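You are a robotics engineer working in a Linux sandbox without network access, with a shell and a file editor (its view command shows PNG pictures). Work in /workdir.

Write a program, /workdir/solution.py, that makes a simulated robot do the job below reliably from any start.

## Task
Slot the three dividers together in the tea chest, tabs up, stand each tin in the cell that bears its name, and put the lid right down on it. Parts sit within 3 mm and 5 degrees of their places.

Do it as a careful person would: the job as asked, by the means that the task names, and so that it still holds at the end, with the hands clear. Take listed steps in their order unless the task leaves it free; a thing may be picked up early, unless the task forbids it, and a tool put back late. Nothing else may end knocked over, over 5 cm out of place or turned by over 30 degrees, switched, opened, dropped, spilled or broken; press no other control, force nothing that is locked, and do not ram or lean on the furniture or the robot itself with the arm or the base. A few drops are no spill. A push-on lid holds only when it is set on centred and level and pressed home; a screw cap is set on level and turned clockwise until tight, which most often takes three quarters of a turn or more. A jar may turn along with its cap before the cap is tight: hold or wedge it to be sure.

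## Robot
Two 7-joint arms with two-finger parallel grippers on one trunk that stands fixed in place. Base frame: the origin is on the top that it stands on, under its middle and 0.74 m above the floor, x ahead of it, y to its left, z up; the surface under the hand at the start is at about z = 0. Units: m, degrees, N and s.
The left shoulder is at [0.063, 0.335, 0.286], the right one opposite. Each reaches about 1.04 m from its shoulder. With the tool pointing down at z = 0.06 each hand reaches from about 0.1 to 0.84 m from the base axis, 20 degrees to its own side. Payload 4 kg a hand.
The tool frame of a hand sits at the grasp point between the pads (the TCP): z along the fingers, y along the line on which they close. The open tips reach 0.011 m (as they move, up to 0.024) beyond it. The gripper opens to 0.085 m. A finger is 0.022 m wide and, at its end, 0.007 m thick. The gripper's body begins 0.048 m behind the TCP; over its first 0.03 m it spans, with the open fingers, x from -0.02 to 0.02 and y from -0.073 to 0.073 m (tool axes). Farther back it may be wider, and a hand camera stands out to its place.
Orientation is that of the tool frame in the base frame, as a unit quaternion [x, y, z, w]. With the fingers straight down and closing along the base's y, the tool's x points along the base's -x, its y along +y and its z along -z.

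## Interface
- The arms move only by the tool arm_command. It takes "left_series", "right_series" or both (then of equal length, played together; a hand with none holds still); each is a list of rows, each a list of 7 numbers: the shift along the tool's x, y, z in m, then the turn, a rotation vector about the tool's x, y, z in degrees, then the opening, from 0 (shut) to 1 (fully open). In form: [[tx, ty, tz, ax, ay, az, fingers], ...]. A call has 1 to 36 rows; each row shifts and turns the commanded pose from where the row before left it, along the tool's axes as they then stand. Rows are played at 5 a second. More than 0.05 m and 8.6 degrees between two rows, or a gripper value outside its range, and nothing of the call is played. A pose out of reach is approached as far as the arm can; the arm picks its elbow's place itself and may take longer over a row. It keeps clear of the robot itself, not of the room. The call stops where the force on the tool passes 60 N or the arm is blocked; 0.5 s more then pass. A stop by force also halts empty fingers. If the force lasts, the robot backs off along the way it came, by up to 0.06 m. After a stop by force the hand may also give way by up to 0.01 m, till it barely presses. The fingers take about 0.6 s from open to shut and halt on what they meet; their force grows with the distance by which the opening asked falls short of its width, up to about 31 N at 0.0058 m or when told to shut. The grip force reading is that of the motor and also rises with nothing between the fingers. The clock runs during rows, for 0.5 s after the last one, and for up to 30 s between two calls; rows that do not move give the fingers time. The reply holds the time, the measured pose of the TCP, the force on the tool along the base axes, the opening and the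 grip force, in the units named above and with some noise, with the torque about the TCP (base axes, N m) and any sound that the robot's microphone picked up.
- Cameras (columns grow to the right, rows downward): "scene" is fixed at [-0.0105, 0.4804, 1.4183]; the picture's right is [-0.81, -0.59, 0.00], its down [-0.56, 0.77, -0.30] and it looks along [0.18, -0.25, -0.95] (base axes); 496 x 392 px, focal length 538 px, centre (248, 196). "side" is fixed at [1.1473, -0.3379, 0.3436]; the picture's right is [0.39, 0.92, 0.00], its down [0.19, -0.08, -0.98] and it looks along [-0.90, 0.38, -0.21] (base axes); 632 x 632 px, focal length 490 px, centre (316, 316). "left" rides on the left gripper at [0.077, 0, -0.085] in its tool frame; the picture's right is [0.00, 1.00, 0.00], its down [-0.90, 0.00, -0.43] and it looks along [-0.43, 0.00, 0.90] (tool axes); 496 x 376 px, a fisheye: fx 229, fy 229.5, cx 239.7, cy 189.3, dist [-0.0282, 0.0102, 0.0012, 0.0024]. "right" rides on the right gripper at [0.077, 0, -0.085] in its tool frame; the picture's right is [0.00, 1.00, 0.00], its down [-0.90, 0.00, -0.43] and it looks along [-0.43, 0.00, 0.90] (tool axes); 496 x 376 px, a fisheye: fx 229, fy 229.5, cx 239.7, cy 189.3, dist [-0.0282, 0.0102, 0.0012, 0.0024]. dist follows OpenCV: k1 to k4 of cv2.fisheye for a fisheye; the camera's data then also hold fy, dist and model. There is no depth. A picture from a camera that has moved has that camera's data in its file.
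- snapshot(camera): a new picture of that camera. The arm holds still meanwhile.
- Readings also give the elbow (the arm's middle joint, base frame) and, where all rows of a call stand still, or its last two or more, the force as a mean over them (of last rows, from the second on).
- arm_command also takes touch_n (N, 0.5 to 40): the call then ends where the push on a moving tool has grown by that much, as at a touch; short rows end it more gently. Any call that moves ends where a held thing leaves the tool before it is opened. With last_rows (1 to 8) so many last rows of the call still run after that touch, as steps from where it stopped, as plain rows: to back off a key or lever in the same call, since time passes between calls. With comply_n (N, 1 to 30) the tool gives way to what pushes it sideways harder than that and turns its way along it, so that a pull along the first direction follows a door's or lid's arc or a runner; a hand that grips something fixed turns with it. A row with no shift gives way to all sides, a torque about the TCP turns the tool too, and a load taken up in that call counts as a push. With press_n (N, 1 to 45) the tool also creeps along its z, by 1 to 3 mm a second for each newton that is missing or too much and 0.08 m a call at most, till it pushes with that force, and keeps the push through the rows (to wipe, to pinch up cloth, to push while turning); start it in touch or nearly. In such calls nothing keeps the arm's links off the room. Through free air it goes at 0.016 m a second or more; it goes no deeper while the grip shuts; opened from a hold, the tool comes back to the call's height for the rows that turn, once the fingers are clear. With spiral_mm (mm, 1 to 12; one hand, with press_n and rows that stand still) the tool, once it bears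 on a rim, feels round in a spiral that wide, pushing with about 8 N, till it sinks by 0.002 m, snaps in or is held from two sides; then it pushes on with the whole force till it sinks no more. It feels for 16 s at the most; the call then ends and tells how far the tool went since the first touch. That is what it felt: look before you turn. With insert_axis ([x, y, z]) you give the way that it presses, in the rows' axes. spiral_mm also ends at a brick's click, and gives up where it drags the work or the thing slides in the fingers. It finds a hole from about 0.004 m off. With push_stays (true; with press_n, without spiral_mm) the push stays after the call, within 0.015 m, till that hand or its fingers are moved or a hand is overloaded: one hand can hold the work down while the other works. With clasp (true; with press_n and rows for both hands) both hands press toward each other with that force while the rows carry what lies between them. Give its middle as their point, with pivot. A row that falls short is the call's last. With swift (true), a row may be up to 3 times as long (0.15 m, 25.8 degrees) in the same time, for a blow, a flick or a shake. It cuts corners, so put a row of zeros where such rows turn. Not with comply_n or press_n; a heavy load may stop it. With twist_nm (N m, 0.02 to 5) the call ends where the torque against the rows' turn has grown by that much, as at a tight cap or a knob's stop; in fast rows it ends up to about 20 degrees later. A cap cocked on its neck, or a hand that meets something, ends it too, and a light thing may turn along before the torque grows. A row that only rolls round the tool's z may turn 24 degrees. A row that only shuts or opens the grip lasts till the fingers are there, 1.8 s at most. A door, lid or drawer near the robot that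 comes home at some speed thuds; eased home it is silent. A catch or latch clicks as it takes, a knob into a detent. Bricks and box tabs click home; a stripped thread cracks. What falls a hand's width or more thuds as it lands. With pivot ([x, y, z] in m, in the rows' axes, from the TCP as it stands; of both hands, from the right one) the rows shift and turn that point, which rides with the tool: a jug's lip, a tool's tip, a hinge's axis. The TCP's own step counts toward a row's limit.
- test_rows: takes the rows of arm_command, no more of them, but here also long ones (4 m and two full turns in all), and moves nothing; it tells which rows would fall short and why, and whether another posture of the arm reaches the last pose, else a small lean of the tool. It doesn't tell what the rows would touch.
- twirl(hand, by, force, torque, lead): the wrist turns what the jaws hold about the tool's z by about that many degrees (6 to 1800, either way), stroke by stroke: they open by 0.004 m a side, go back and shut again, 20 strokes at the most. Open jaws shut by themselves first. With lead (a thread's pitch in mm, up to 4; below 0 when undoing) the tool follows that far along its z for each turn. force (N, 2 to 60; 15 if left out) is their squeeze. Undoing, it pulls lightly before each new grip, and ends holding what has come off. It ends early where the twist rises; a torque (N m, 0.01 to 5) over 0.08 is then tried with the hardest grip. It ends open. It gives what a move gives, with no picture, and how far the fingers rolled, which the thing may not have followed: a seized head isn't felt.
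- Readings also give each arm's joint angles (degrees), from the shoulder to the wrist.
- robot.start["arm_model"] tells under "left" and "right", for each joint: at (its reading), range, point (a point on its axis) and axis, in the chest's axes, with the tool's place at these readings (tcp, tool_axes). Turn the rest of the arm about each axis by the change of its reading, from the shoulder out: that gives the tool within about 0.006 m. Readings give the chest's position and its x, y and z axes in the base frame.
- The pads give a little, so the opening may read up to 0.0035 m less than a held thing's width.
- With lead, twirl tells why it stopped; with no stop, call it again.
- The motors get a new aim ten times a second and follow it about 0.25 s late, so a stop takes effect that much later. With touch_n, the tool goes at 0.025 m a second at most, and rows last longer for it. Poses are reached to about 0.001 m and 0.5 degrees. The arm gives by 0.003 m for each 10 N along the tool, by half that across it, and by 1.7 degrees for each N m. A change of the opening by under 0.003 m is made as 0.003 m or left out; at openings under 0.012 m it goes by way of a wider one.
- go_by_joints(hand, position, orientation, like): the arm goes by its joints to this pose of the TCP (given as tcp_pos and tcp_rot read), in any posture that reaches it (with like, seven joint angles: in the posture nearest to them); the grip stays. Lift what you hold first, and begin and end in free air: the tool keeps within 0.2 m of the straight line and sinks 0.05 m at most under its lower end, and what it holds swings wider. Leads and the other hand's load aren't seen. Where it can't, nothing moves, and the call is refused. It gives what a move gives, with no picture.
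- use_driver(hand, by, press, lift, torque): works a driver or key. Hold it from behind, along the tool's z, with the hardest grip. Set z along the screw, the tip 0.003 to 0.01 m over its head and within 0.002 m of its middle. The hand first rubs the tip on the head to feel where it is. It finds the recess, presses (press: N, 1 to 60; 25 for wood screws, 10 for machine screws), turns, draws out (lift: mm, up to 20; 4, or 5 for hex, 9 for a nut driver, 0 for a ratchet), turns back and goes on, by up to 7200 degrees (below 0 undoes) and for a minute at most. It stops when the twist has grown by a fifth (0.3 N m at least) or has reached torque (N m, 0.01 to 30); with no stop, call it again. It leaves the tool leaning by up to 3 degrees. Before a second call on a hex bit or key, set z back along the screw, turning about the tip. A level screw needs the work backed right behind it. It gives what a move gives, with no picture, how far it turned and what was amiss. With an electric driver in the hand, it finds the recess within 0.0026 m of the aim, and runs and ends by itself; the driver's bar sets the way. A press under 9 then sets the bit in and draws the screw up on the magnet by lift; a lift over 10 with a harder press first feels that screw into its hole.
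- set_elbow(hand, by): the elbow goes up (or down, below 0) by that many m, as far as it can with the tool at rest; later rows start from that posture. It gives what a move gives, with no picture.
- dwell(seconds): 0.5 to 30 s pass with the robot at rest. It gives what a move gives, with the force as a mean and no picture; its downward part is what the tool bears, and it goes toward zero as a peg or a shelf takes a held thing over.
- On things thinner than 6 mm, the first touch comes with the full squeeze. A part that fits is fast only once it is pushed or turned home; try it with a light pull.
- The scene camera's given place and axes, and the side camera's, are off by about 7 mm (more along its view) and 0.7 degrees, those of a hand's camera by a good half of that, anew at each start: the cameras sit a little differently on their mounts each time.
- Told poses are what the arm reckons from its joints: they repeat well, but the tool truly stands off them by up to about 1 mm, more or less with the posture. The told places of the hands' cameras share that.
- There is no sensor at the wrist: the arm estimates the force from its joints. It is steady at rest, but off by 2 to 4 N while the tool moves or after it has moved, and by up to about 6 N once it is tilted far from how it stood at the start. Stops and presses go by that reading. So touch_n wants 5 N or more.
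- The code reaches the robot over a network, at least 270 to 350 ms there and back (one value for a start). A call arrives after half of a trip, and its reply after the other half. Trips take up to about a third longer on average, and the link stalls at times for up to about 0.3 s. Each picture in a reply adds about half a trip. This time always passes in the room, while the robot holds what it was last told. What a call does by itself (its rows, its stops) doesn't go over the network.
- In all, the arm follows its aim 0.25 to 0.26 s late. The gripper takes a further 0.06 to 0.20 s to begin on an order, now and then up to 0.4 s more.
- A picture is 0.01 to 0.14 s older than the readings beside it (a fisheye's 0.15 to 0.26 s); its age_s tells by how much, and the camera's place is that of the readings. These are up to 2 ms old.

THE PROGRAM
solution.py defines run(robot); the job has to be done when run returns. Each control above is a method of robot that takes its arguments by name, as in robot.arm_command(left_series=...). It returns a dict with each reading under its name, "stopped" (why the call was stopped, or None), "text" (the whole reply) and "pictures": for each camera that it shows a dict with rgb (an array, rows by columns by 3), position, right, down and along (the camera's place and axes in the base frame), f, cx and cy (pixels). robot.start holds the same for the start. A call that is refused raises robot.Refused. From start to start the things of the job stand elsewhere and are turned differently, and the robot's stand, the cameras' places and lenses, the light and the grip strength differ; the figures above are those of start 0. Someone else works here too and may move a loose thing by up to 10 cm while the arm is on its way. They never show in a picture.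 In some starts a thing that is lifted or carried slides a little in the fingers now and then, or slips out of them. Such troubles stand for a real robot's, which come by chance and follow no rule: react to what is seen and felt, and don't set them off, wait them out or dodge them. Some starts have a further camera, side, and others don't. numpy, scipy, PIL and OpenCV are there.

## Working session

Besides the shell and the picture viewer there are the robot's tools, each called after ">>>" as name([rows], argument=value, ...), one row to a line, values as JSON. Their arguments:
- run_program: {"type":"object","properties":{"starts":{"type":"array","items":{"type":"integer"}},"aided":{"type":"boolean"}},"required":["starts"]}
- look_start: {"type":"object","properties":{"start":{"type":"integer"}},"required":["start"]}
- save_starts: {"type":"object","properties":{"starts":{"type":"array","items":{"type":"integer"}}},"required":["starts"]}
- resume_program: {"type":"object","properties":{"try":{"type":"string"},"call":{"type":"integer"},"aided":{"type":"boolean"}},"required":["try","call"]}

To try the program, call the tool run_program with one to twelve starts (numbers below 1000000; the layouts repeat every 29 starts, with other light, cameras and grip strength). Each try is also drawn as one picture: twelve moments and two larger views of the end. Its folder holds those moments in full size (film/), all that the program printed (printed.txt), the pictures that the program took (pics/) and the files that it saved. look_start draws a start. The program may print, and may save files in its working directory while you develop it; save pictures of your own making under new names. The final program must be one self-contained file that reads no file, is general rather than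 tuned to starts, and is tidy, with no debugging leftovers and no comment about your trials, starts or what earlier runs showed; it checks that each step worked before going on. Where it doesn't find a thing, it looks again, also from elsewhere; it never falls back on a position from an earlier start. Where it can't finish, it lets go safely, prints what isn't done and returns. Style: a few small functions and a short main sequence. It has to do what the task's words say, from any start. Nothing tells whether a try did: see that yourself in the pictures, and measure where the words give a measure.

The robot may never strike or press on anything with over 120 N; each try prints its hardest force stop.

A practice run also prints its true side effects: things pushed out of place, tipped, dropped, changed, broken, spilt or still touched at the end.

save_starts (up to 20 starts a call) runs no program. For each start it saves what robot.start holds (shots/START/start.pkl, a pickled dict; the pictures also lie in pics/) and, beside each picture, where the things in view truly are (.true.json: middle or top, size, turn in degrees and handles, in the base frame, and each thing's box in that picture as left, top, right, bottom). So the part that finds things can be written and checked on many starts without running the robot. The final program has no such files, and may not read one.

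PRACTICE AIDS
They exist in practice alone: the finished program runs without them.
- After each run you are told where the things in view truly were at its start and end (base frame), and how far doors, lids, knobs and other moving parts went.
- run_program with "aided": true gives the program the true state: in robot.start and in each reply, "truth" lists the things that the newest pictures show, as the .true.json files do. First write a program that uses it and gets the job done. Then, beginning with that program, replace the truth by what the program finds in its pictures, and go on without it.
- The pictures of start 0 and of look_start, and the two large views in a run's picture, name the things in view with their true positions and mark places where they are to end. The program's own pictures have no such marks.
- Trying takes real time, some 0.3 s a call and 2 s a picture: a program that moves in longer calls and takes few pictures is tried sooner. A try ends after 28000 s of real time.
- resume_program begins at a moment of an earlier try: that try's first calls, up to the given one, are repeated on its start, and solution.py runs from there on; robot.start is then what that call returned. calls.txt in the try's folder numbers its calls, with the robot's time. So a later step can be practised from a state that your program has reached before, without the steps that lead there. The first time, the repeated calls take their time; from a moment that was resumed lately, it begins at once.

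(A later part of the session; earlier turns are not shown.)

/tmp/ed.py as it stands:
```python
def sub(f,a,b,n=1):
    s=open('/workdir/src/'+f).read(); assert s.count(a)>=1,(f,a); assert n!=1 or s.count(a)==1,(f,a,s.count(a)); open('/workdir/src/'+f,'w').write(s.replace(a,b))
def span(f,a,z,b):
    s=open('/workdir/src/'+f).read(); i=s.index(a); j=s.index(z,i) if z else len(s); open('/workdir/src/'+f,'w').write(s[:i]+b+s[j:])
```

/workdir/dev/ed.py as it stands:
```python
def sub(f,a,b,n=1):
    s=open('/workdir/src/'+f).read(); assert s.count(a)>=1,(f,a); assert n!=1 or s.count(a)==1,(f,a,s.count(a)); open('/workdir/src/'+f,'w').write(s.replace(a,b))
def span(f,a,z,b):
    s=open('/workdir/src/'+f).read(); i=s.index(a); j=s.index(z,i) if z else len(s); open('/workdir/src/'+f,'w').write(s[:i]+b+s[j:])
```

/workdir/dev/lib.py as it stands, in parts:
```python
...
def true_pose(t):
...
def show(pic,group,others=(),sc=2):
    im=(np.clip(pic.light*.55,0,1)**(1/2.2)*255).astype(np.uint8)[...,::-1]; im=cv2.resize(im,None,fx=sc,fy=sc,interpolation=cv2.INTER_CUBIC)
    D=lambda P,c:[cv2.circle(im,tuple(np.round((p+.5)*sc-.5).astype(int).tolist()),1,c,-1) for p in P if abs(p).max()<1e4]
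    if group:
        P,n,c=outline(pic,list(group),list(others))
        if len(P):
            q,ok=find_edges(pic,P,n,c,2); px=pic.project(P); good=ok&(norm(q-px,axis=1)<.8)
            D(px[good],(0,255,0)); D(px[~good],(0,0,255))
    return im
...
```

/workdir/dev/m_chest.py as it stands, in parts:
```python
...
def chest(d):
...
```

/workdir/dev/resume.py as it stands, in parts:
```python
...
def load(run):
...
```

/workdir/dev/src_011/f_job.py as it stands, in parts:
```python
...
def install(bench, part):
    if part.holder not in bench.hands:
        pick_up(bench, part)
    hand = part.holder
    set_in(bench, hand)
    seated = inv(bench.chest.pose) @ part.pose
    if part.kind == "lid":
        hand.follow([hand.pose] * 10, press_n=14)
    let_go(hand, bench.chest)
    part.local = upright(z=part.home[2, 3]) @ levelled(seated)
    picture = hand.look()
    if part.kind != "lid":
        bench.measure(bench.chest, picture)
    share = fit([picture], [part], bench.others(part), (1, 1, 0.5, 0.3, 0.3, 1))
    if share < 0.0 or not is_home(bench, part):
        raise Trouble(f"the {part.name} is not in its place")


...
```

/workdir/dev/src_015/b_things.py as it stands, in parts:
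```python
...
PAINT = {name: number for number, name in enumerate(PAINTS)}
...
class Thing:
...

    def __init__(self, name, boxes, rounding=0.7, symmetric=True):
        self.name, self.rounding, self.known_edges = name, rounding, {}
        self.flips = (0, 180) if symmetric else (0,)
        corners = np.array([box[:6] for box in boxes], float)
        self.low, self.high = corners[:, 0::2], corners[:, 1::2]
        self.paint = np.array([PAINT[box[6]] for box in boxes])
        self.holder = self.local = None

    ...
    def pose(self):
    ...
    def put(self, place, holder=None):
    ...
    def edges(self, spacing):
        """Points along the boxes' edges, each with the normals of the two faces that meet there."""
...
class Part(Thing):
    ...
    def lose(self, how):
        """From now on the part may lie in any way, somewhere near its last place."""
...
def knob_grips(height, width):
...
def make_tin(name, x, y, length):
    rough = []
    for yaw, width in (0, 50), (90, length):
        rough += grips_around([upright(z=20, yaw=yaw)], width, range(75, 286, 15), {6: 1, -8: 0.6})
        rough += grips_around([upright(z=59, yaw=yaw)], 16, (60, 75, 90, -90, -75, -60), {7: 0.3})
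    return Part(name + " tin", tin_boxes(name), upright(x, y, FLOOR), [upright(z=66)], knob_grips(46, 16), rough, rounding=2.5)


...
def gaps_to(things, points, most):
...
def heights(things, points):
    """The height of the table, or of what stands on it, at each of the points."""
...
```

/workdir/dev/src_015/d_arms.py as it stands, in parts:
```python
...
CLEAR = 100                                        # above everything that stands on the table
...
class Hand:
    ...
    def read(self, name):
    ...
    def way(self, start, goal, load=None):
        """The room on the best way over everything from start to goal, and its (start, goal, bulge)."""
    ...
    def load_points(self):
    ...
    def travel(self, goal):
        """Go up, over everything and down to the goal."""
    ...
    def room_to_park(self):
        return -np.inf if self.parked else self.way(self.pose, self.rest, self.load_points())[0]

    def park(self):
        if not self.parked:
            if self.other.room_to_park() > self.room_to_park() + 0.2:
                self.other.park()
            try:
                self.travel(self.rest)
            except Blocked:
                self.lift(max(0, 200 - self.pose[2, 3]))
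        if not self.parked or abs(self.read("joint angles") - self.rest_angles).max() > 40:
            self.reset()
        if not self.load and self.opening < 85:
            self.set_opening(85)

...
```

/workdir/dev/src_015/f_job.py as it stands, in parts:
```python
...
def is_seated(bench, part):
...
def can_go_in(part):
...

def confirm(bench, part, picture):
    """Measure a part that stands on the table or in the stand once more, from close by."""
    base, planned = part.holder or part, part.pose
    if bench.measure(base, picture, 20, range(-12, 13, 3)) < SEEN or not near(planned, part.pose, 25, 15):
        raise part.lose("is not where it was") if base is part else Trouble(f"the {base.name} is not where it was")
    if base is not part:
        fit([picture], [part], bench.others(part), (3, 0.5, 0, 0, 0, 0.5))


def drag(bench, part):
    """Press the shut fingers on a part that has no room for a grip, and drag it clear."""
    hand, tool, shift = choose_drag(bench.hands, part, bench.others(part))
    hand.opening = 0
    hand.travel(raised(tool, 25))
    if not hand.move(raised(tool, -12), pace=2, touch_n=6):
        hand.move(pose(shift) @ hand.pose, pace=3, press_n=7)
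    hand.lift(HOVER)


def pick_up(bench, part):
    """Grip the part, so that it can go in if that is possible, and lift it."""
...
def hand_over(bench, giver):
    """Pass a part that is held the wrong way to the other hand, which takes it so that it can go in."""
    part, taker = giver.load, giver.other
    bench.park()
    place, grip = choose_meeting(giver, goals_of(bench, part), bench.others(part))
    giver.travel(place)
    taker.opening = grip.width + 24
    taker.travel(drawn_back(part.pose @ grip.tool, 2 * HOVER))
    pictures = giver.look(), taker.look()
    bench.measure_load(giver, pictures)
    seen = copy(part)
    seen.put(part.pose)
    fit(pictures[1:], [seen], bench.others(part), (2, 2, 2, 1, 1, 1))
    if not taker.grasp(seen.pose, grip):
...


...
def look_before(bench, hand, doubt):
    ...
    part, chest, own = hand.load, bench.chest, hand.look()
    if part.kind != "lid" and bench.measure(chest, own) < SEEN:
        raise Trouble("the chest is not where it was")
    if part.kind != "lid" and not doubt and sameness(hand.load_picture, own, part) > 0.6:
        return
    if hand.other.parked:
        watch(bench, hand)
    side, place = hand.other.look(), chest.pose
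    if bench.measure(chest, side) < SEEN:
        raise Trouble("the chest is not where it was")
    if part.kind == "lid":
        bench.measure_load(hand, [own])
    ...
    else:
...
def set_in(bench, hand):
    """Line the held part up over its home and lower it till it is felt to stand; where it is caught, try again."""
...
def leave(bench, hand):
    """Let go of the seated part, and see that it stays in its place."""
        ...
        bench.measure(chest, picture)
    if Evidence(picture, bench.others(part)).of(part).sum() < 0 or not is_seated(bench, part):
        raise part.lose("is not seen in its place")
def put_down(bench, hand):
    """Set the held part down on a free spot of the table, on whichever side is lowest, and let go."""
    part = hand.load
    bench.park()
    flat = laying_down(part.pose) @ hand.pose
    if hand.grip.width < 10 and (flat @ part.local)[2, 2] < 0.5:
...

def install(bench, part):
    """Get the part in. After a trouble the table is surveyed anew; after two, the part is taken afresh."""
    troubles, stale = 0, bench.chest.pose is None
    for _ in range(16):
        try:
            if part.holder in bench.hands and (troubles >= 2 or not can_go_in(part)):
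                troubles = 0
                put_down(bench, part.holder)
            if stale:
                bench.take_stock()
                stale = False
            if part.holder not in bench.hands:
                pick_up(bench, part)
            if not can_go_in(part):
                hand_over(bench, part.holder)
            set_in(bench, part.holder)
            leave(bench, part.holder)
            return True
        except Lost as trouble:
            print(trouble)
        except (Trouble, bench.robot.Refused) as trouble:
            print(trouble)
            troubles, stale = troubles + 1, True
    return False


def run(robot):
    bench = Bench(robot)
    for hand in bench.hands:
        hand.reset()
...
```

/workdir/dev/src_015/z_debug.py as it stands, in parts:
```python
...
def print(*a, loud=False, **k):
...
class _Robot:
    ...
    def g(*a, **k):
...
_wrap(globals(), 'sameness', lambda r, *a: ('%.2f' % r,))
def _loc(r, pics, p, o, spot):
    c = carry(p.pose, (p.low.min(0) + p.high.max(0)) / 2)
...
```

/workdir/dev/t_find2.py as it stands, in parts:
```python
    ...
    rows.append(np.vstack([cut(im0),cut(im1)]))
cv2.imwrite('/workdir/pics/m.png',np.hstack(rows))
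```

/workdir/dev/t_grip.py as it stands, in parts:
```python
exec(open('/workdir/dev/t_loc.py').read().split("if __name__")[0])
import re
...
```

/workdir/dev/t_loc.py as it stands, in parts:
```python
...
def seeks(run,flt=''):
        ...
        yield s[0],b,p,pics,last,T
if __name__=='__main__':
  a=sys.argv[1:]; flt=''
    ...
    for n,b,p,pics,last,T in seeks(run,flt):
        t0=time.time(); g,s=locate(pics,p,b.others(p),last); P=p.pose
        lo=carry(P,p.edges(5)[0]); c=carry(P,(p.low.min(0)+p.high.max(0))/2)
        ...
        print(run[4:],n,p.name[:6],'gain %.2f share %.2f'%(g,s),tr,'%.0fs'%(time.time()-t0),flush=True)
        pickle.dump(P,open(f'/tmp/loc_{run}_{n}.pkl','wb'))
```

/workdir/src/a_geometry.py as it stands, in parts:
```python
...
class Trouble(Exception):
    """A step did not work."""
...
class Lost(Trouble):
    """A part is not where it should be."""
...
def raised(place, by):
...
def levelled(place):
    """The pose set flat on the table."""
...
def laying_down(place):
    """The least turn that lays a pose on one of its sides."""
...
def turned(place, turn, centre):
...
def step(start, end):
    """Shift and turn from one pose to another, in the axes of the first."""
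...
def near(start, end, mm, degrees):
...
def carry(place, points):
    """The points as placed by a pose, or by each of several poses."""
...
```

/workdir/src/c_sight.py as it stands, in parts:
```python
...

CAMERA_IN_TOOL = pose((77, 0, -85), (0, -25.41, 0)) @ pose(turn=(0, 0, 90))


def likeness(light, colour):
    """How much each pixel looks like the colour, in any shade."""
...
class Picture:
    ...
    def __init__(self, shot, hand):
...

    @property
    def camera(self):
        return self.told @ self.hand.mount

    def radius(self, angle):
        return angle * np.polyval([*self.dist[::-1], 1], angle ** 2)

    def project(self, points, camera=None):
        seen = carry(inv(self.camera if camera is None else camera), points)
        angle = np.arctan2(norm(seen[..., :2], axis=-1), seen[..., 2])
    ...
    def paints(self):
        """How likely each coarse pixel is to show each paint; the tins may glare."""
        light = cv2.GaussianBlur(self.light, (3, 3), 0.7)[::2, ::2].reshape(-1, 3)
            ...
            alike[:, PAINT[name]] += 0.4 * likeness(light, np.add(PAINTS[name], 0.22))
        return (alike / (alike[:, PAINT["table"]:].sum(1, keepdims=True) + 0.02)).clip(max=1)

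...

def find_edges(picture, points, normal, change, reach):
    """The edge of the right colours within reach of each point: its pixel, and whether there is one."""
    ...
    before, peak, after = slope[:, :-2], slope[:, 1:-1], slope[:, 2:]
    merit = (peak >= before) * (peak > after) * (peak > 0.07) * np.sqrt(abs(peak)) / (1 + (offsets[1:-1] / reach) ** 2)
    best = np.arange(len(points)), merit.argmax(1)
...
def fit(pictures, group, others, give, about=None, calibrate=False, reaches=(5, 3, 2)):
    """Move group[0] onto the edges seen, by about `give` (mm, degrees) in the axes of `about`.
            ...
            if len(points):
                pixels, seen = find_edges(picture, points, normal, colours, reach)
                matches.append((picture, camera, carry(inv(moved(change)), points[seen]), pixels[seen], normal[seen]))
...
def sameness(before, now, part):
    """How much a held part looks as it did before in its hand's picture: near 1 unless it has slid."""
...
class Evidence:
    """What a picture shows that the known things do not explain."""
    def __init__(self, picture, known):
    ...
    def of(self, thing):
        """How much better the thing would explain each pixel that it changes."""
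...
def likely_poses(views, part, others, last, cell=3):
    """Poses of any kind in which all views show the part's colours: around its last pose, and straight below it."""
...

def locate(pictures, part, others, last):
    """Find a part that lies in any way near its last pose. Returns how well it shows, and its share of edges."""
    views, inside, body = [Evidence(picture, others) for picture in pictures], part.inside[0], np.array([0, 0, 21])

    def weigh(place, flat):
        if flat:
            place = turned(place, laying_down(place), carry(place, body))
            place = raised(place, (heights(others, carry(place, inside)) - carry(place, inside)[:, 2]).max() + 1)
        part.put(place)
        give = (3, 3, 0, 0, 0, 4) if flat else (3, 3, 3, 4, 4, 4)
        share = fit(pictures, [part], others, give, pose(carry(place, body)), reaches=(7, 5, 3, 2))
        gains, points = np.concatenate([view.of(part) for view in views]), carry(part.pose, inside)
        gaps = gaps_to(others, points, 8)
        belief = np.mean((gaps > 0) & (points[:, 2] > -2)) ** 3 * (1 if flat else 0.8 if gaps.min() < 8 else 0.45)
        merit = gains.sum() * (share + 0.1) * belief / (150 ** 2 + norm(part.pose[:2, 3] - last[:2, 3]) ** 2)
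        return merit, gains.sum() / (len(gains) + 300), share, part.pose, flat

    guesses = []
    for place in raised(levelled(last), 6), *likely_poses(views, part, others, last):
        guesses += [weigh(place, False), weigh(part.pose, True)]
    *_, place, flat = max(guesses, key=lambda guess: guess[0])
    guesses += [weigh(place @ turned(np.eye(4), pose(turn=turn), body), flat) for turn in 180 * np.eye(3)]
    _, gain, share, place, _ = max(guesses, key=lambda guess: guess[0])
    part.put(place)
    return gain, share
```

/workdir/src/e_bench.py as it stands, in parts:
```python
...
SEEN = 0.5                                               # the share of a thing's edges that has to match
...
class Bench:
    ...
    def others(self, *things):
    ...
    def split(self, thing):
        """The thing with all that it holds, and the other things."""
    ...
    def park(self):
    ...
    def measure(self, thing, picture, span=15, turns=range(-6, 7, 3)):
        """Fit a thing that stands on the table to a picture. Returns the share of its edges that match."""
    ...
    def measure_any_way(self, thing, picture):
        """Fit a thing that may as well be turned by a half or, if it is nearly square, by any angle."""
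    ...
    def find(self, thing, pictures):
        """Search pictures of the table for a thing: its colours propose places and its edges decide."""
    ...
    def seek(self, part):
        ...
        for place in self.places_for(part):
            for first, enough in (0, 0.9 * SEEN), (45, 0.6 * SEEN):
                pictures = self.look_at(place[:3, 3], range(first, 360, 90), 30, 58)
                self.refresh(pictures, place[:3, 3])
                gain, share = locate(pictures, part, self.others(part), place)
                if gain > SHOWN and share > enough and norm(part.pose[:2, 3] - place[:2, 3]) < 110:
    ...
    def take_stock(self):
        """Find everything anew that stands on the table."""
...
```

```bash
cd /workdir; cat > /tmp/e.py <<'EOF'
exec(open('/workdir/dev/ed.py').read())
sub('b_things.py','''    def __init__(self, name, boxes, rounding=0.7, symmetric=True):
        self.name, self.rounding, self.known_edges = name, rounding, {}
''','''    def __init__(self, name, boxes, rounding=0.7, faintest_edge=0.07, symmetric=True):
        self.name, self.rounding, self.faintest_edge, self.known_edges = name, rounding, faintest_edge, {}
''')
sub('b_things.py','knob_grips(46, 16), rough, rounding=2.5)','knob_grips(46, 16), rough,\n                rounding=2.5, faintest_edge=0.2)')
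sub('c_sight.py','def find_edges(picture, points, normal, change, reach):','def find_edges(picture, points, normal, change, reach, faintest):')
sub('c_sight.py','(peak > 0.07)','(peak > faintest)')
sub('c_sight.py','find_edges(picture, points, normal, colours, reach)','find_edges(picture, points, normal, colours, reach, thing.faintest_edge)')

# locate: half turns are told apart by colour
span('c_sight.py','def locate(',None,'''def locate(pictures, part, others, last):
    """Find a part that lies in any way near its last pose. Returns how well it shows, and its share of edges."""
    views, inside = [Evidence(picture, others) for picture in pictures], part.inside[0]
    body = np.array([0, 0, part.high[1 if part.kind == "divider" else 0, 2] / 2 if part.kind == "tin" else 20])

    def weigh(place, flat):
        if flat:
            place = turned(place, laying_down(place), carry(place, body))
            place = raised(place, (heights(others, carry(place, inside)) - carry(place, inside)[:, 2]).max() + 1)
        part.put(place)
        give = (3, 3, 0, 0, 0, 4) if flat else (3, 3, 3, 4, 4, 4)
        share = fit(pictures, [part], others, give, pose(carry(place, body)), reaches=(7, 5, 3, 2))
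        gains, points = np.concatenate([view.of(part) for view in views]), carry(part.pose, inside)
        gaps = gaps_to(others, points, 8)
        belief = np.mean((gaps > 0) & (points[:, 2] > -2)) ** 3 * (1 if flat else 0.8 if gaps.min() < 8 else 0.45)
        merit = gains.sum() * belief / (150 ** 2 + norm(part.pose[:2, 3] - last[:2, 3]) ** 2)
        return Guess(part.pose, flat, merit, gains.sum() / (len(gains) + 300), share)

    guesses = []
    for place in raised(levelled(last), 6), *likely_poses(views, part, others, last):
        guesses += [weigh(place, False), weigh(part.pose, True)]
    best = max(guesses, key=lambda guess: guess.merit * (guess.share + 0.1))
    flipped = [weigh(best.place @ turned(np.eye(4), pose(turn=turn), body), best.flat) for turn in 180 * np.eye(3)]
    DBG_FLIPS.append([best] + flipped)
    best = max([best] + flipped, key=lambda guess: guess.merit * (guess.share + 1))
    part.put(best.place)
    return best.gain, best.share


DBG_FLIPS = []
''')
sub('c_sight.py','body = np.array([0, 0, part.high[1 if part.kind == "divider" else 0, 2] / 2 if part.kind == "tin" else 20])','body = np.array([0, 0, 23 if part.kind == "tin" else 20])')
sub('c_sight.py','''CAMERA_IN_TOOL = pose((77, 0, -85), (0, -25.41, 0)) @ pose(turn=(0, 0, 90))
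''','''CAMERA_IN_TOOL = pose((77, 0, -85), (0, -25.41, 0)) @ pose(turn=(0, 0, 90))
Guess = namedtuple("Guess", "place flat merit gain share")
''')

# low berth
sub('d_arms.py','''    @property
    def parked(self):
        return near(self.pose, self.rest, 8, 3)
''','''    @property
    def berth(self):
        """Where the hand waits: at its resting pose, or with a load as far below that as is safe."""
        return self.rest if self.load is None else raised(self.rest, CLEAR - carry(self.rest, self.load_points())[:, 2].min())

    @property
    def parked(self):
        return near(self.pose, self.rest, 8, 3) or near(self.pose, self.berth, 8, 3)
''')
sub('d_arms.py','self.way(self.pose, self.rest, self.load_points())[0]','self.way(self.pose, self.berth, self.load_points())[0]')
sub('d_arms.py','self.travel(self.rest)','self.travel(self.berth)')

sub('e_bench.py','for first, enough in (0, 0.9 * SEEN), (45, 0.6 * SEEN):','for first, enough in (0, 0.45), (45, 0.3 if part.kind == "divider" else 0.42):')

span('f_job.py','def confirm(','def drag(','''def confirm(bench, part, picture):
    """Measure a part that stands on the table or in the stand once more, from close by."""
    base, planned = part.holder or part, part.pose
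    share = bench.measure_any_way(part, picture) if base is part else bench.measure(base, picture, 20, range(-12, 13, 3))
    if share < SEEN:
        raise part.lose("is not where it was") if base is part else Trouble(f"the {base.name} is not where it was")
    if not near(planned, part.pose, 25, 15):
        raise Lost(f"the {base.name} stands otherwise than it seemed")
    if base is not part:
        fit([picture], [part], bench.others(part), (3, 0.5, 0, 0, 0, 0.5))


def confirm_chest(bench, picture):
    """Measure the chest once more; where it has been moved, search the picture for it."""
    if bench.measure(bench.chest, picture) < SEEN:
        bench.find(bench.chest, [picture])
        raise Lost("the chest is not where it was")


''')
sub('f_job.py','''    if part.kind != "lid" and bench.measure(chest, own) < SEEN:
        raise Trouble("the chest is not where it was")
    if part.kind != "lid" and not doubt and sameness(hand.load_picture, own, part) > 0.6:
        return
''','''    if part.kind != "lid":
        confirm_chest(bench, own)
        if not doubt and sameness(hand.load_picture, own, part) > 0.6:
            return
''')
sub('f_job.py','''    if bench.measure(chest, side) < SEEN:
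        raise Trouble("the chest is not where it was")
''','''    confirm_chest(bench, side)
''')
sub('f_job.py','''    if Evidence(picture, bench.others(part)).of(part).sum() < 0 or not is_seated(bench, part):''','''    gains = Evidence(picture, bench.others(part)).of(part)
    if gains.sum() < -1.2 * len(gains) or not is_seated(bench, part):''')
sub('f_job.py','''    part = hand.load
    bench.park()
    flat =''','''    part = hand.load
    hand.other.park()
    flat =''')
sub('f_job.py','''    part, taker = giver.load, giver.other
    bench.park()
''','''    part, taker = giver.load, giver.other
    taker.park()
''')
span('f_job.py','def install(','def run(','''def install(bench, part):
    """Get the part in. After a trouble the table is surveyed anew; after two, a held part is taken afresh."""
    troubles, stale = 0, False
    for _ in range(16):
        try:
            if part.holder in bench.hands and (troubles >= 2 or not can_go_in(part)):
                troubles = 0
                put_down(bench, part.holder)
            if stale or bench.chest.pose is None:
                bench.take_stock()
                stale = False
            if part.holder not in bench.hands:
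                pick_up(bench, part)
            if not can_go_in(part):
                hand_over(bench, part.holder)
            set_in(bench, part.holder)
            leave(bench, part.holder)
            return True
        except Lost as trouble:
            print(trouble)
        except (Trouble, bench.robot.Refused) as trouble:
            print(trouble)
            troubles, stale = troubles + 1, True
            if troubles == 4:
                break
    return False


''')
EOF
python /tmp/e.py; sed -i 's/find_edges(pic,P,n,c,2)/find_edges(pic,P,n,c,2,group[0].faintest_edge)/' dev/lib.py
cat >> dev/t_loc.py <<'EOF'
        print('      flips',' | '.join('%.2f %.2f %3.0f'%(g.merit/DBG_FLIPS[-1][0].merit,g.share,np.degrees(np.arccos(g.place[2,2].clip(-1,1)))) for g in DBG_FLIPS[-1]),flush=True)
EOF
export OMP_NUM_THREADS=1 OPENBLAS_NUM_THREADS=1; timeout 575 python dev/t_loc.py 015_start9 015_start11 > /tmp/c1.txt 2>&1 & timeout 575 python dev/t_loc.py 015_start12 015_start10 > /tmp/c2.txt 2>&1; wait; cat /tmp/c1.txt /tmp/c2.txt | paste - - | sed 's/  */ /g; s/start//'
```

```text
9 97 lemon gain 2.21 share 0.69 off [ 1. -0.] foot -0.0/0 tilt 90/90 20s	 flips 1.00 0.69 90 | 0.71 0.61 90 | 0.71 0.61 90 | 1.00 0.68 90
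9 249 breakf gain 1.56 share 0.79 off [ 0. -0.] foot -0.0/0 tilt 0/0 21s	 flips 1.00 0.79 0 | 0.71 0.27 180 | 0.71 0.27 180 | 1.00 0.78 0
9 285 mint t gain 1.59 share 0.86 off [ 1. -1.] foot -0.0/0 tilt 0/0 17s	 flips 1.00 0.86 0 | 0.56 0.31 180 | 0.56 0.31 180 | 1.00 0.86 0
9 322 assam gain 1.79 share 0.69 off [ 2. -1.] foot -0.0/0 tilt 0/0 16s	 flips 1.00 0.68 0 | 0.74 0.25 180 | 0.74 0.25 180 | 1.00 0.69 0
9 361 earl g gain -0.24 share 0.19 off [-101. 53.] foot 35.2/0 tilt 77/0 15s	 flips 1.00 0.19 77 | 1.97 0.38 105 | 1.97 0.38 105 | 1.72 0.41 76
9 425 lid gain 2.10 share 0.75 off [-0. 1.] foot -0.0/0 tilt 0/0 51s	 flips 1.00 0.75 0 | 0.63 0.28 180 | 0.63 0.28 180 | 1.00 0.75 0
11 102 lemon gain 2.23 share 0.85 off [0. 0.] foot -0.0/0 tilt 90/90 22s	 flips 1.00 0.85 90 | 1.02 0.80 90 | 1.02 0.80 90 | 1.00 0.85 90
11 162 rooibo gain 0.40 share 0.49 off [ 3. -1.] foot 10.3/10 tilt 0/0 19s	 flips 1.00 0.49 0 | 0.39 0.31 180 | 0.38 0.33 180 | 1.01 0.47 0
11 189 rooibo gain 0.28 share 0.51 off [ 1. -1.] foot 11.0/10 tilt 0/0 19s	 flips 1.00 0.51 0 | 0.13 0.30 180 | 0.13 0.31 180 | 0.99 0.51 0
11 230 breakf gain 1.21 share 0.67 off [0. 0.] foot 48.6/49 tilt 6/6 27s	 flips 1.00 0.67 6 | 0.90 0.61 174 | 0.86 0.61 174 | 1.00 0.67 6
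11 267 mint t gain 1.87 share 0.94 off [1. 1.] foot -0.0/0 tilt 0/0 21s	 flips 1.00 0.94 0 | 0.56 0.32 180 | 0.56 0.32 180 | 1.00 0.94 0
11 306 assam gain 0.89 share 0.36 off [-5. 4.] foot 9.6/10 tilt 91/0 19s	 flips 1.00 0.36 91 | 0.71 0.40 85 | 0.68 0.40 85 | 0.92 0.34 95
11 342 earl g gain 1.47 share 0.51 off [1. 1.] foot 10.3/10 tilt 0/0 24s	 flips 1.00 0.51 0 | 0.55 0.19 180 | 0.55 0.18 180 | 1.00 0.41 0
11 382 lid gain 2.19 share 0.79 off [ 2. -1.] foot -0.3/0 tilt 6/6 50s	 flips 1.00 0.79 6 | 0.68 0.57 174 | 0.70 0.57 174 | 1.00 0.79 6
12 108 lemon gain 1.24 share 0.72 off [-0. -0.] foot 10.4/10 tilt 0/0 23s	 flips 1.00 0.71 0 | 0.71 0.22 180 | 0.72 0.22 180 | 1.00 0.72 0
12 146 rooibo gain 1.97 share 0.74 off [-1. -0.] foot -0.0/0 tilt 0/0 20s	 flips 1.00 0.74 0 | 0.83 0.20 180 | 0.83 0.20 180 | 1.00 0.74 0
12 182 breakf gain 1.52 share 0.79 off [-0. -1.] foot -0.0/0 tilt 0/0 19s	 flips 1.00 0.79 0 | 0.61 0.22 180 | 0.61 0.22 180 | 1.00 0.78 0
12 223 mint t gain 1.85 share 0.84 off [-0. -2.] foot -0.0/0 tilt 0/0 14s	 flips 1.00 0.84 0 | 0.56 0.26 180 | 0.56 0.26 180 | 1.00 0.84 0
12 260 assam gain 1.97 share 0.87 off [-0. -1.] foot -0.0/0 tilt 0/0 20s	 flips 1.00 0.87 0 | 0.65 0.27 180 | 0.65 0.27 180 | 1.00 0.87 0
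12 301 earl g gain 0.51 share 0.41 off [ -60. -130.] foot 85.4/0 tilt 98/0 20s	 flips 1.00 0.41 98 | 0.79 0.39 80 | 0.79 0.39 80 | 0.94 0.39 99
12 372 lid gain 1.43 share 0.70 off [-1. -1.] foot 45.2/46 tilt 2/2 56s	 flips 1.00 0.70 2 | 0.41 0.67 178 | 0.38 0.67 178 | 1.00 0.70 2
10 116 lemon gain 2.28 share 0.76 off [-2. -2.] foot -0.0/0 tilt 90/90 21s	 flips 1.00 0.76 90 | 0.72 0.74 90 | 0.72 0.74 90 | 1.00 0.75 90
10 133 lemon gain 1.96 share 0.74 off [ 4. -17.] foot -0.0/0 tilt 90/90 22s	 flips 1.00 0.81 90 | 1.06 0.74 90 | 1.07 0.74 90 | 1.00 0.81 90
10 174 lemon gain 0.85 share 0.78 off [-2. -1.] foot 9.8/10 tilt 0/0 23s	 flips 1.00 0.78 0 | 0.22 0.30 180 | 0.22 0.31 180 | 1.00 0.78 0
10 201 lemon gain 0.91 share 0.68 off [-2. -1.] foot 9.6/10 tilt 0/0 25s	 flips 1.00 0.68 0 | 0.32 0.26 180 | 0.33 0.26 180 | 1.00 0.66 0
10 239 rooibo gain 0.03 share 0.17 off [-188. -280.] foot -0.0/0 tilt 0/90 17s	 flips 1.00 0.17 0 | 0.86 0.15 180 | 0.86 0.15 180 | 1.00 0.17 0
10 307 rooibo gain 0.46 share 0.61 off [-3. -3.] foot 12.3/10 tilt 0/0 21s	 flips 1.00 0.61 0 | 0.97 0.47 177 | 0.94 0.47 177 | 0.97 0.63 1
10 343 breakf gain 1.78 share 0.88 off [ 0. 10.] foot -1.4/-1 tilt 135/45 25s	 flips 1.00 0.90 45 | 1.02 0.88 135 | 1.02 0.88 135 | 1.00 0.89 45
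10 376 breakf gain -0.62 share 0.03 off [-354. -250.] foot 102.1/-740 tilt 89/90 19s	 flips 1.00 0.03 89 | 1.11 0.00 91 | 1.11 0.00 91 | 0.99 0.05 89
10 642 breakf gain 0.85 share 0.19 off [ -723. -1280.] foot -0.0/-740 tilt 90/90 22s	 flips 1.00 0.19 90 | 0.95 0.19 90 | 0.95 0.18 90 | 1.00 0.18 90
10 666 breakf gain 0.84 share 0.17 off [ -724. -1280.] foot -0.0/-740 tilt 90/90 23s	 flips 1.00 0.17 90 | 0.96 0.17 90 | 0.96 0.17 90 | 1.00 0.18 90
10 692 breakf gain 1.00 share 0.15 off [ -728. -1283.] foot -0.0/-740 tilt 90/90 20s	 flips 1.00 0.13 90 | 0.89 0.13 90 | 0.89 0.13 90 | 1.00 0.15 90
```

```bash
cd /workdir; cat > /tmp/t.py <<'EOF'
exec(open('/workdir/dev/t_loc.py').read().split("if __name__")[0])
rows=[]
for run,n in ('015_start10','133'),('015_start11','102'),('015_start10','343'):
    for n,b,p,pics,last,T in seeks(run,n):
        p.put(pickle.load(open(f'/tmp/loc_{run}_{n}.pkl','rb'))); r=[]
        for pic in pics:
            im=show(pic,[p],b.others(p),4); k=pic.project(carry(p.pose,np.array([[0,0,54.]])))[0]*4; cv2.circle(im,tuple(k.astype(int).tolist()),5,(255,0,255),1)
            c=pic.project(carry(p.pose,np.array([[0,0,23.]])))[0]*4; r.append(cv2.getRectSubPix(im,(400,360),tuple(map(float,c))))
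        rows.append(np.hstack((r+[r[0]*0]*4)[:4]))
cv2.imwrite('/workdir/pics/m.png',np.vstack(rows))
EOF
export OMP_NUM_THREADS=1 OPENBLAS_NUM_THREADS=1; python /tmp/t.py
```

```text
(no output)
```

View /workdir/pics/m.png

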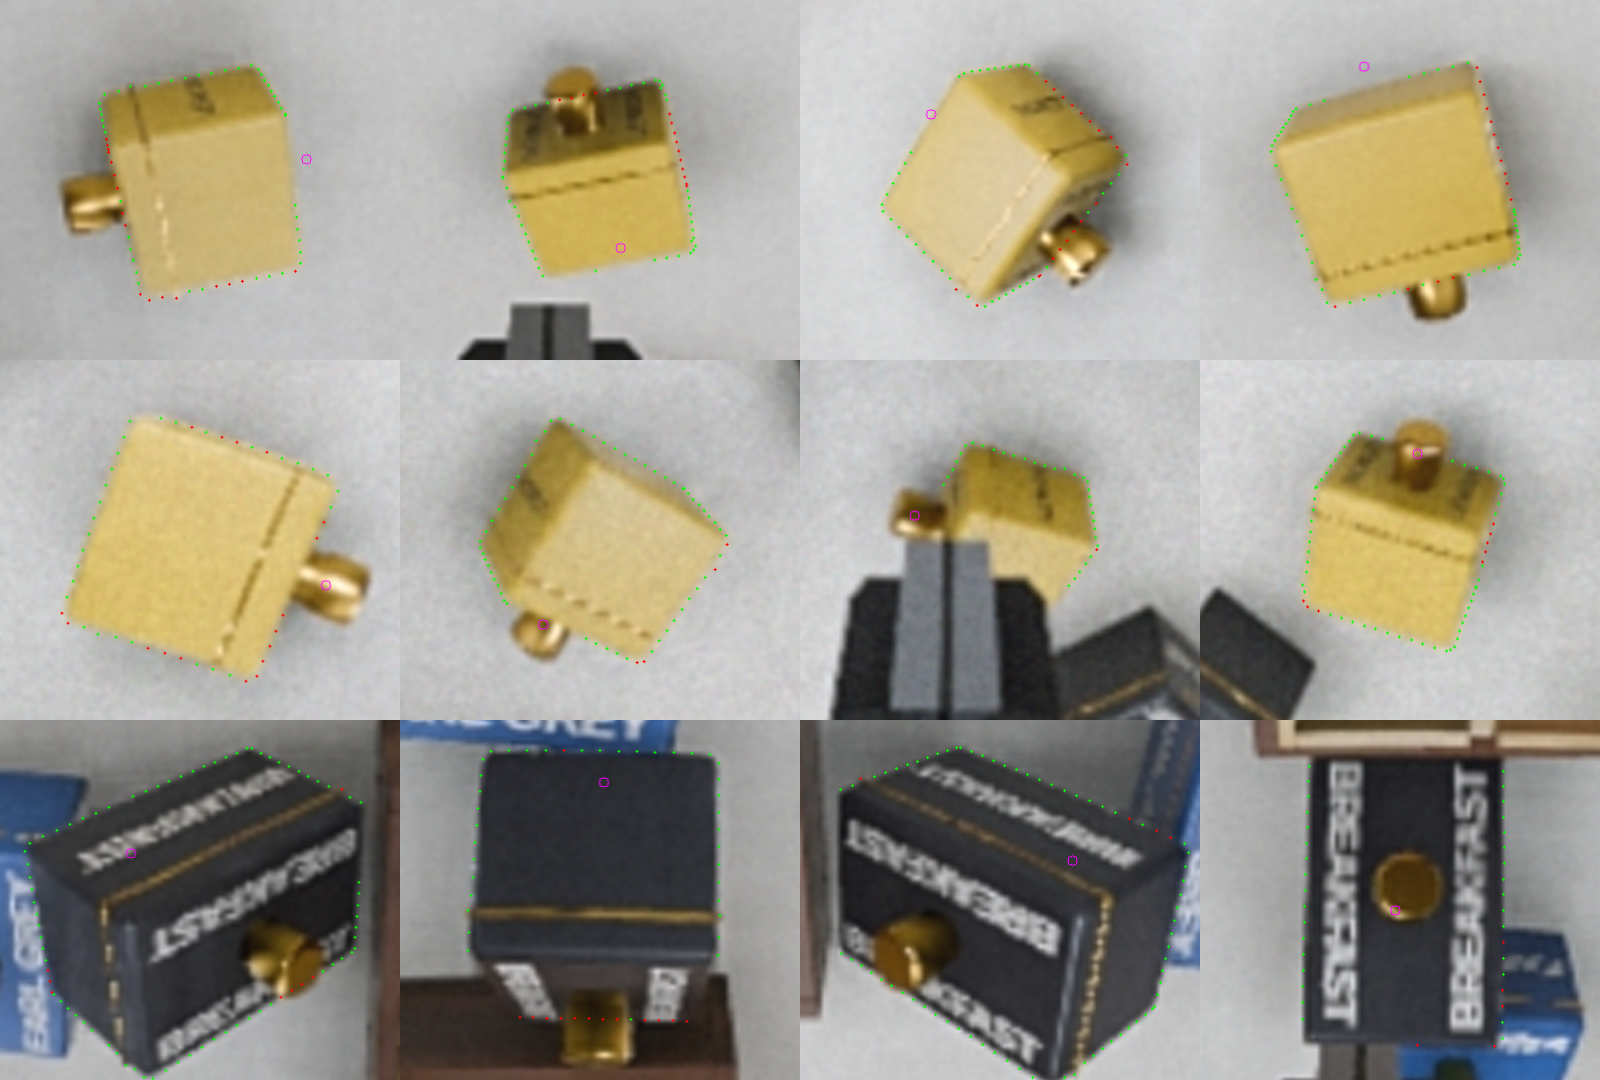

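```bash
cd /workdir; cat > /tmp/e.py <<'EOF'
exec(open('/workdir/dev/ed.py').read())
sub('c_sight.py','norm(part.pose[:2, 3] - last[:2, 3]) ** 2)\n        return Guess','norm((carry(part.pose, body) - last[:3, 3])[:2]) ** 2)\n        return Guess')
sub('c_sight.py','''        """How likely each coarse pixel is to show each paint; the tins may glare."""''','''        """How likely each coarse pixel is to show each paint; the tins may glare, and brass has many shades."""''')
sub('c_sight.py','''        return (alike / (alike[:, PAINT["table"]:]''','''        alike[:, PAINT["brass"]] += likeness(light, (0.18, 0.09, 0.01)) + 0.5 * likeness(light, (1.0, 0.7, 0.25))
        return (alike / (alike[:, PAINT["table"]:]''')
EOF
python /tmp/e.py; export OMP_NUM_THREADS=1 OPENBLAS_NUM_THREADS=1; (for n in 97 249; do python dev/t_loc.py -f $n 015_start9; done; for n in 102 230 306 382; do python dev/t_loc.py -f $n 015_start11; done) > /tmp/c1.txt 2>&1 & (for n in 116 133 174 307 343; do python dev/t_loc.py -f $n 015_start10; done;  python dev/t_loc.py -f 301 015_start12) > /tmp/c2.txt 2>&1; wait; cat /tmp/c1.txt /tmp/c2.txt | paste - - | sed 's/  */ /g; s/start//'
```

```text
9 97 lemon gain 2.25 share 0.69 off [ 1. -0.] foot -0.0/0 tilt 90/90 18s	 flips 1.00 0.69 90 | 0.88 0.61 90 | 0.88 0.61 90 | 1.00 0.69 90
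9 249 breakf gain 1.63 share 0.79 off [ 0. -0.] foot -0.0/0 tilt 0/0 18s	 flips 1.00 0.79 0 | 0.67 0.27 180 | 0.67 0.27 180 | 1.00 0.79 0
11 102 lemon gain 2.28 share 0.85 off [0. 0.] foot -0.0/0 tilt 90/90 16s	 flips 1.00 0.85 90 | 0.86 0.80 90 | 0.86 0.80 90 | 1.00 0.85 90
11 230 breakf gain 1.30 share 0.67 off [0. 0.] foot 48.6/49 tilt 6/6 17s	 flips 1.00 0.67 6 | 0.81 0.62 174 | 0.84 0.62 174 | 1.00 0.67 6
11 306 assam gain 0.72 share 0.35 off [3. 3.] foot 10.7/10 tilt 9/0 12s	 flips 1.00 0.35 9 | 0.67 0.36 170 | 0.64 0.36 170 | 0.93 0.39 10
11 382 lid gain 2.26 share 0.79 off [ 2. -1.] foot -0.3/0 tilt 6/6 36s	 flips 1.00 0.79 6 | 0.67 0.57 174 | 0.68 0.57 174 | 1.00 0.79 6
10 116 lemon gain 2.31 share 0.76 off [-2. -2.] foot -0.0/0 tilt 90/90 17s	 flips 1.00 0.76 90 | 0.94 0.74 90 | 0.94 0.74 90 | 1.00 0.76 90
10 133 lemon gain 2.26 share 0.81 off [-0. -1.] foot -0.0/0 tilt 90/90 17s	 flips 1.00 0.81 90 | 0.87 0.74 90 | 0.87 0.74 90 | 1.00 0.81 90
10 174 lemon gain 0.95 share 0.78 off [-2. -1.] foot 9.8/10 tilt 0/0 18s	 flips 1.00 0.78 0 | 0.20 0.31 180 | 0.20 0.29 180 | 1.00 0.78 0
10 307 rooibo gain 0.65 share 0.67 off [-3. -3.] foot 12.3/10 tilt 1/0 20s	 flips 1.00 0.63 0 | 0.70 0.49 177 | 0.68 0.49 177 | 1.02 0.67 1
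10 343 breakf gain 1.93 share 0.90 off [-0. -2.] foot -1.4/-1 tilt 45/45 17s	 flips 1.00 0.90 45 | 0.90 0.88 135 | 0.90 0.88 135 | 1.00 0.89 45
12 301 earl g gain 0.84 share 0.43 off [ -54. -126.] foot 109.0/0 tilt 92/0 12s	 flips 1.00 0.43 92 | 0.98 0.45 85 | 0.98 0.45 85 | 0.97 0.47 96
```

```bash
cd /workdir; dev/ev.sh 015_start11 296 335 | head -20; cat > /tmp/t.py <<'EOF'
exec(open('/workdir/dev/t_loc.py').read().split("if __name__")[0])
rows=[]
for run,n in ('015_start11','306'),('015_start11','189'):
    for n,b,p,pics,last,T in seeks(run,n):
        print(last[:3,3],T['centre'],T['yaw'],step(b.chest.pose@p.home,true_pose(T)).round(1))
        p.put(true_pose(T)); r=[]; s=fit(pics,[p],b.others(p),(3,3,0,0,0,4),reaches=(7,5,3,2)); g=np.concatenate([Evidence(q,b.others(p)).of(p) for q in pics]); print(s,g.sum(),len(g),step(true_pose(T),p.pose))
        for pic in pics:
            im=show(pic,[p],b.others(p),4)
            c=pic.project(carry(p.pose,np.array([[0,0,23.]])))[0]*4; r.append(cv2.getRectSubPix(im,(400,360),tuple(map(float,c))))
        rows.append(np.hstack((r+[r[0]*0]*4)[:4]))
cv2.imwrite('/workdir/pics/m.png',np.vstack(rows))
EOF
export OMP_NUM_THREADS=1 OPENBLAS_NUM_THREADS=1; python /tmp/t.py
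```

```text
#297 t1069 L arm 12 [286.9 188.7 71.8] w31.9 {'touch_n': 8} 
#299 fit assam tin 0.9 [287.6 190.1 -0.8 0.2 0.0 1.4] true [287. 189.] z0 yaw -178.0 tilt 0 
#300 DROP assam tin 20 False
#302 the assam tin slipped out of the fingers
#313 locate assam tin [0.5 0.5] centre [379.0 -23.5 41.0] up [-0. -0. 1.] x [0.2 0.9 -0.] true [372. -24.] z10 yaw -103.0 tilt 0 
#314 choose_grip assam tin left 16 [476.3 -47.9 82.0 -25. -0. 0. -0.] 
#317 t1158 L arm 12 [379.2 -24.6 82.2] w31.9 {'touch_n': 8} 
#319 fit assam tin 0.0 [379.0 -23.5 10.0 0. 0. 77.0] true [378. -21.] z10 yaw -103.0 tilt 0 
#324 measure_load assam tin 0.7 in hand [1.6 0.0 1.3 0.3 1.4 2.0] true [376. -20.] z90 yaw -103.0 tilt 1 
#325 t1182 L arm 36 [375.5 -24.9 82.4] w16.0 {'touch_n': 6} !! row 35 : TOUCH; 
#325 is_seated assam tin True [-0.3 -0.6 0.8 0.0 0.2 0.1] true [375. -22.] z10 yaw -104.0 tilt 0 
#328 of assam tin EVIDENCE 1.5 589 
#328 is_seated assam tin True [-0.3 -0.6 0. 0. 0. 0.1] true [375. -22.] z10 yaw -104.0 tilt 0 
#331 choose_grip earl grey tin left 16 [259.2 -60.6 70.4 -85.6 0.0 0.0 0.] 
#335 t1220 L arm 12 [185.9 104.5 71.4] w31.5 {'touch_n': 8} 
[373.6  -21.38  92.44] [0.372, -0.024, 0.041] -103.0 [ -3.8   1.7   0.7  -0.6   0.2 179.9]
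0.20192307692307693 1011.2654 1901 [-3.44  8.19  0.    0.    0.   -4.76]
[314.46  -5.92  10.56] [0.314, -0.006, 0.041] 77.0 [ 1.2  1.5 -0.6  0.2 -0.1 -0.2]
0.49411764705882355 937.334 1726 [-0.06 -0.99  0.    0.    0.   -1.61]
```

View /workdir/pics/m.png

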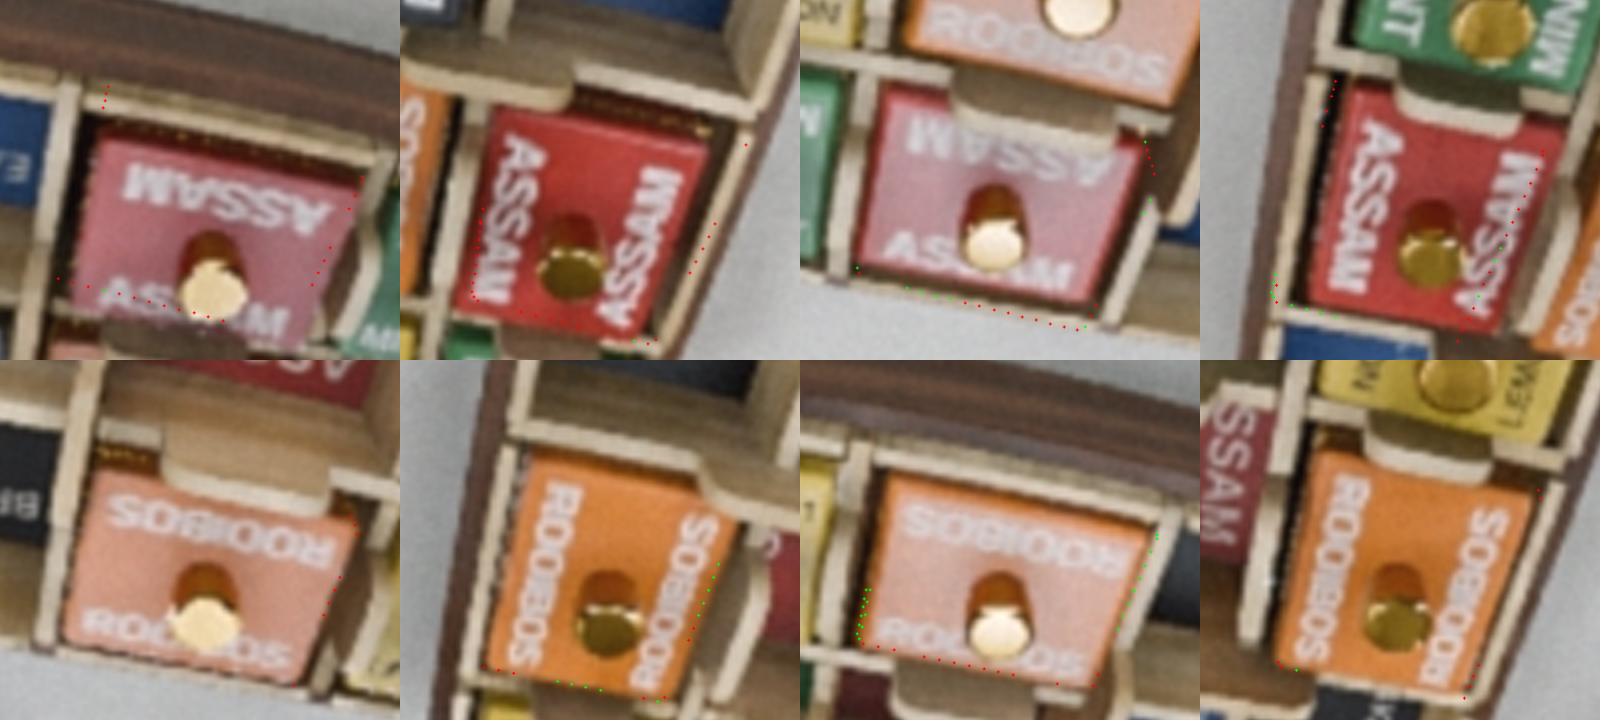

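```bash
cd /workdir; cat > /tmp/e.py <<'EOF'
exec(open('/workdir/dev/ed.py').read())
sub('c_sight.py','def locate(pictures, part, others, last):','def locate(pictures, part, others, last, home):')
sub('c_sight.py','    def weigh(place, flat):','    def weigh(place, flat, share=None):')
sub('c_sight.py','        share = fit(pictures, [part], others, give, pose(carry','        share = share or fit(pictures, [part], others, give, pose(carry')
sub('c_sight.py','''    guesses = []
    for place in raised(levelled(last), 6)''','''    guesses = [weigh(home, True, 0.6)] if part.kind == "tin" else []    # in its cell a tin shows few edges
    for place in raised(levelled(last), 6)''')
sub('e_bench.py','locate(pictures, part, self.others(part), place)','locate(pictures, part, self.others(part), place, self.chest.pose @ part.home)')
sub('z_debug.py','def _loc(r, pics, p, o, spot):','def _loc(r, pics, p, o, spot, home):')
EOF
python /tmp/e.py; sed -i 's/locate(pics,p,b.others(p),last)/locate(pics,p,b.others(p),last,b.chest.pose@p.home)/' dev/t_loc.py; export OMP_NUM_THREADS=1 OPENBLAS_NUM_THREADS=1; (for n in 162 189 230 306 342; do python dev/t_loc.py -f $n 015_start11; done) > /tmp/c1.txt 2>&1 & (for n in 174 201 307; do python dev/t_loc.py -f $n 015_start10; done;  python dev/t_loc.py -f 108 015_start12) > /tmp/c2.txt 2>&1; wait; cat /tmp/c1.txt /tmp/c2.txt | paste - - | sed 's/  */ /g; s/start//'; dev/ev.sh 012_start2 255 330 | head -30; grep -n "the chest is not" -B3 runs/012_start2/log.txt | grep snap
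```

```text
11 162 rooibo gain 0.59 share 0.49 off [ 3. -1.] foot 10.3/10 tilt 0/0 17s	 flips 1.00 0.47 0 | 0.26 0.32 180 | 0.26 0.32 180 | 1.00 0.49 0
11 189 rooibo gain 0.47 share 0.60 off [ 1. -1.] foot 11.0/10 tilt 0/0 18s	 flips 1.00 0.60 0 | 0.07 0.31 180 | 0.08 0.32 180 | 0.99 0.52 0
11 230 breakf gain 1.30 share 0.67 off [0. 0.] foot 48.6/49 tilt 6/6 23s	 flips 1.00 0.67 6 | 0.81 0.62 174 | 0.84 0.62 174 | 1.00 0.67 6
11 306 assam gain 0.91 share 0.60 off [3. 3.] foot 9.7/10 tilt 0/0 16s	 flips 1.00 0.60 0 | 0.55 0.22 180 | 0.55 0.23 180 | 0.42 0.25 0
11 342 earl g gain 1.64 share 0.60 off [1. 0.] foot 10.2/10 tilt 0/0 20s	 flips 1.00 0.60 0 | 0.50 0.15 180 | 0.50 0.16 180 | 0.87 0.36 0
10 174 lemon gain 0.95 share 0.78 off [-2. -1.] foot 9.8/10 tilt 0/0 18s	 flips 1.00 0.78 0 | 0.20 0.31 180 | 0.20 0.29 180 | 1.00 0.78 0
10 201 lemon gain 1.00 share 0.68 off [-2. -1.] foot 9.7/10 tilt 0/0 20s	 flips 1.00 0.68 0 | 0.29 0.25 180 | 0.30 0.25 180 | 1.00 0.66 0
10 307 rooibo gain 0.74 share 0.60 off [-0. 1.] foot 10.5/10 tilt 0/0 21s	 flips 1.00 0.60 0 | 0.45 0.29 180 | 0.45 0.28 180 | 0.87 0.43 0
12 108 lemon gain 1.32 share 0.77 off [-0. -0.] foot 9.9/10 tilt 2/0 19s	 flips 1.00 0.79 0 | 0.41 0.43 174 | 0.32 0.43 174 | 1.04 0.77 2
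#262 locate twin [1.2 0.2] centre [801.3 369.4 46.2] up [0.6 0.6 -0.4] x [0.4 -0.7 -0.5] true [320. -16.] z10 yaw -81.0 tilt 0 
#270 locate twin [2.0 0.1] centre [861.9 312.4 51.2] up [0.3 -0.8 0.3] x [0.7 0.0 -0.6] true [320. -16.] z10 yaw -81.0 tilt 0 
#270 the twin was not found
#272 choose_grip long left 5 [543.9 -67.6 59.8 -118.5 -0.0 0.0 -0.] 
#274 fit long 0.6 [250.2 -169.8 6.4 -0.1 -0.3 174.0] true [251. -169.] z6 yaw 174.0 tilt 0 
#276 t941 L arm 12 [266.4 -170.7 60.9] w21.3 {'touch_n': 8} 
#278 fit long 0.6 [250.3 -169.5 6.4 -0.1 -0.3 174.1] true [251. -169.] z6 yaw 174.0 tilt 0 
#279 DROP long 12 False
#281 the long slipped out of the fingers
#292 locate long [1.9 0.3] centre [230.9 -27.7 62.2] up [-0.1 0.2 0.9] x [-0.9 -0.1 -0.1] true [234. -26.] z51 yaw -170.0 tilt 90 
#300 locate long [1.8 0.3] centre [231.1 -29.2 68.2] up [-0.2 0.5 0.7] x [-0.9 -0.1 -0.1] true [234. -26.] z51 yaw -170.0 tilt 90 
#325 locate long [0.8 0.1] centre [791.0 82.4 10.5] up [0.9 -0.2 0.0] x [-0.2 -0.9 -0.0] true [234. -26.] z51 yaw -170.0 tilt 90 
696-#557 snap right
744-#585 snap right
802-#626 snap left
```

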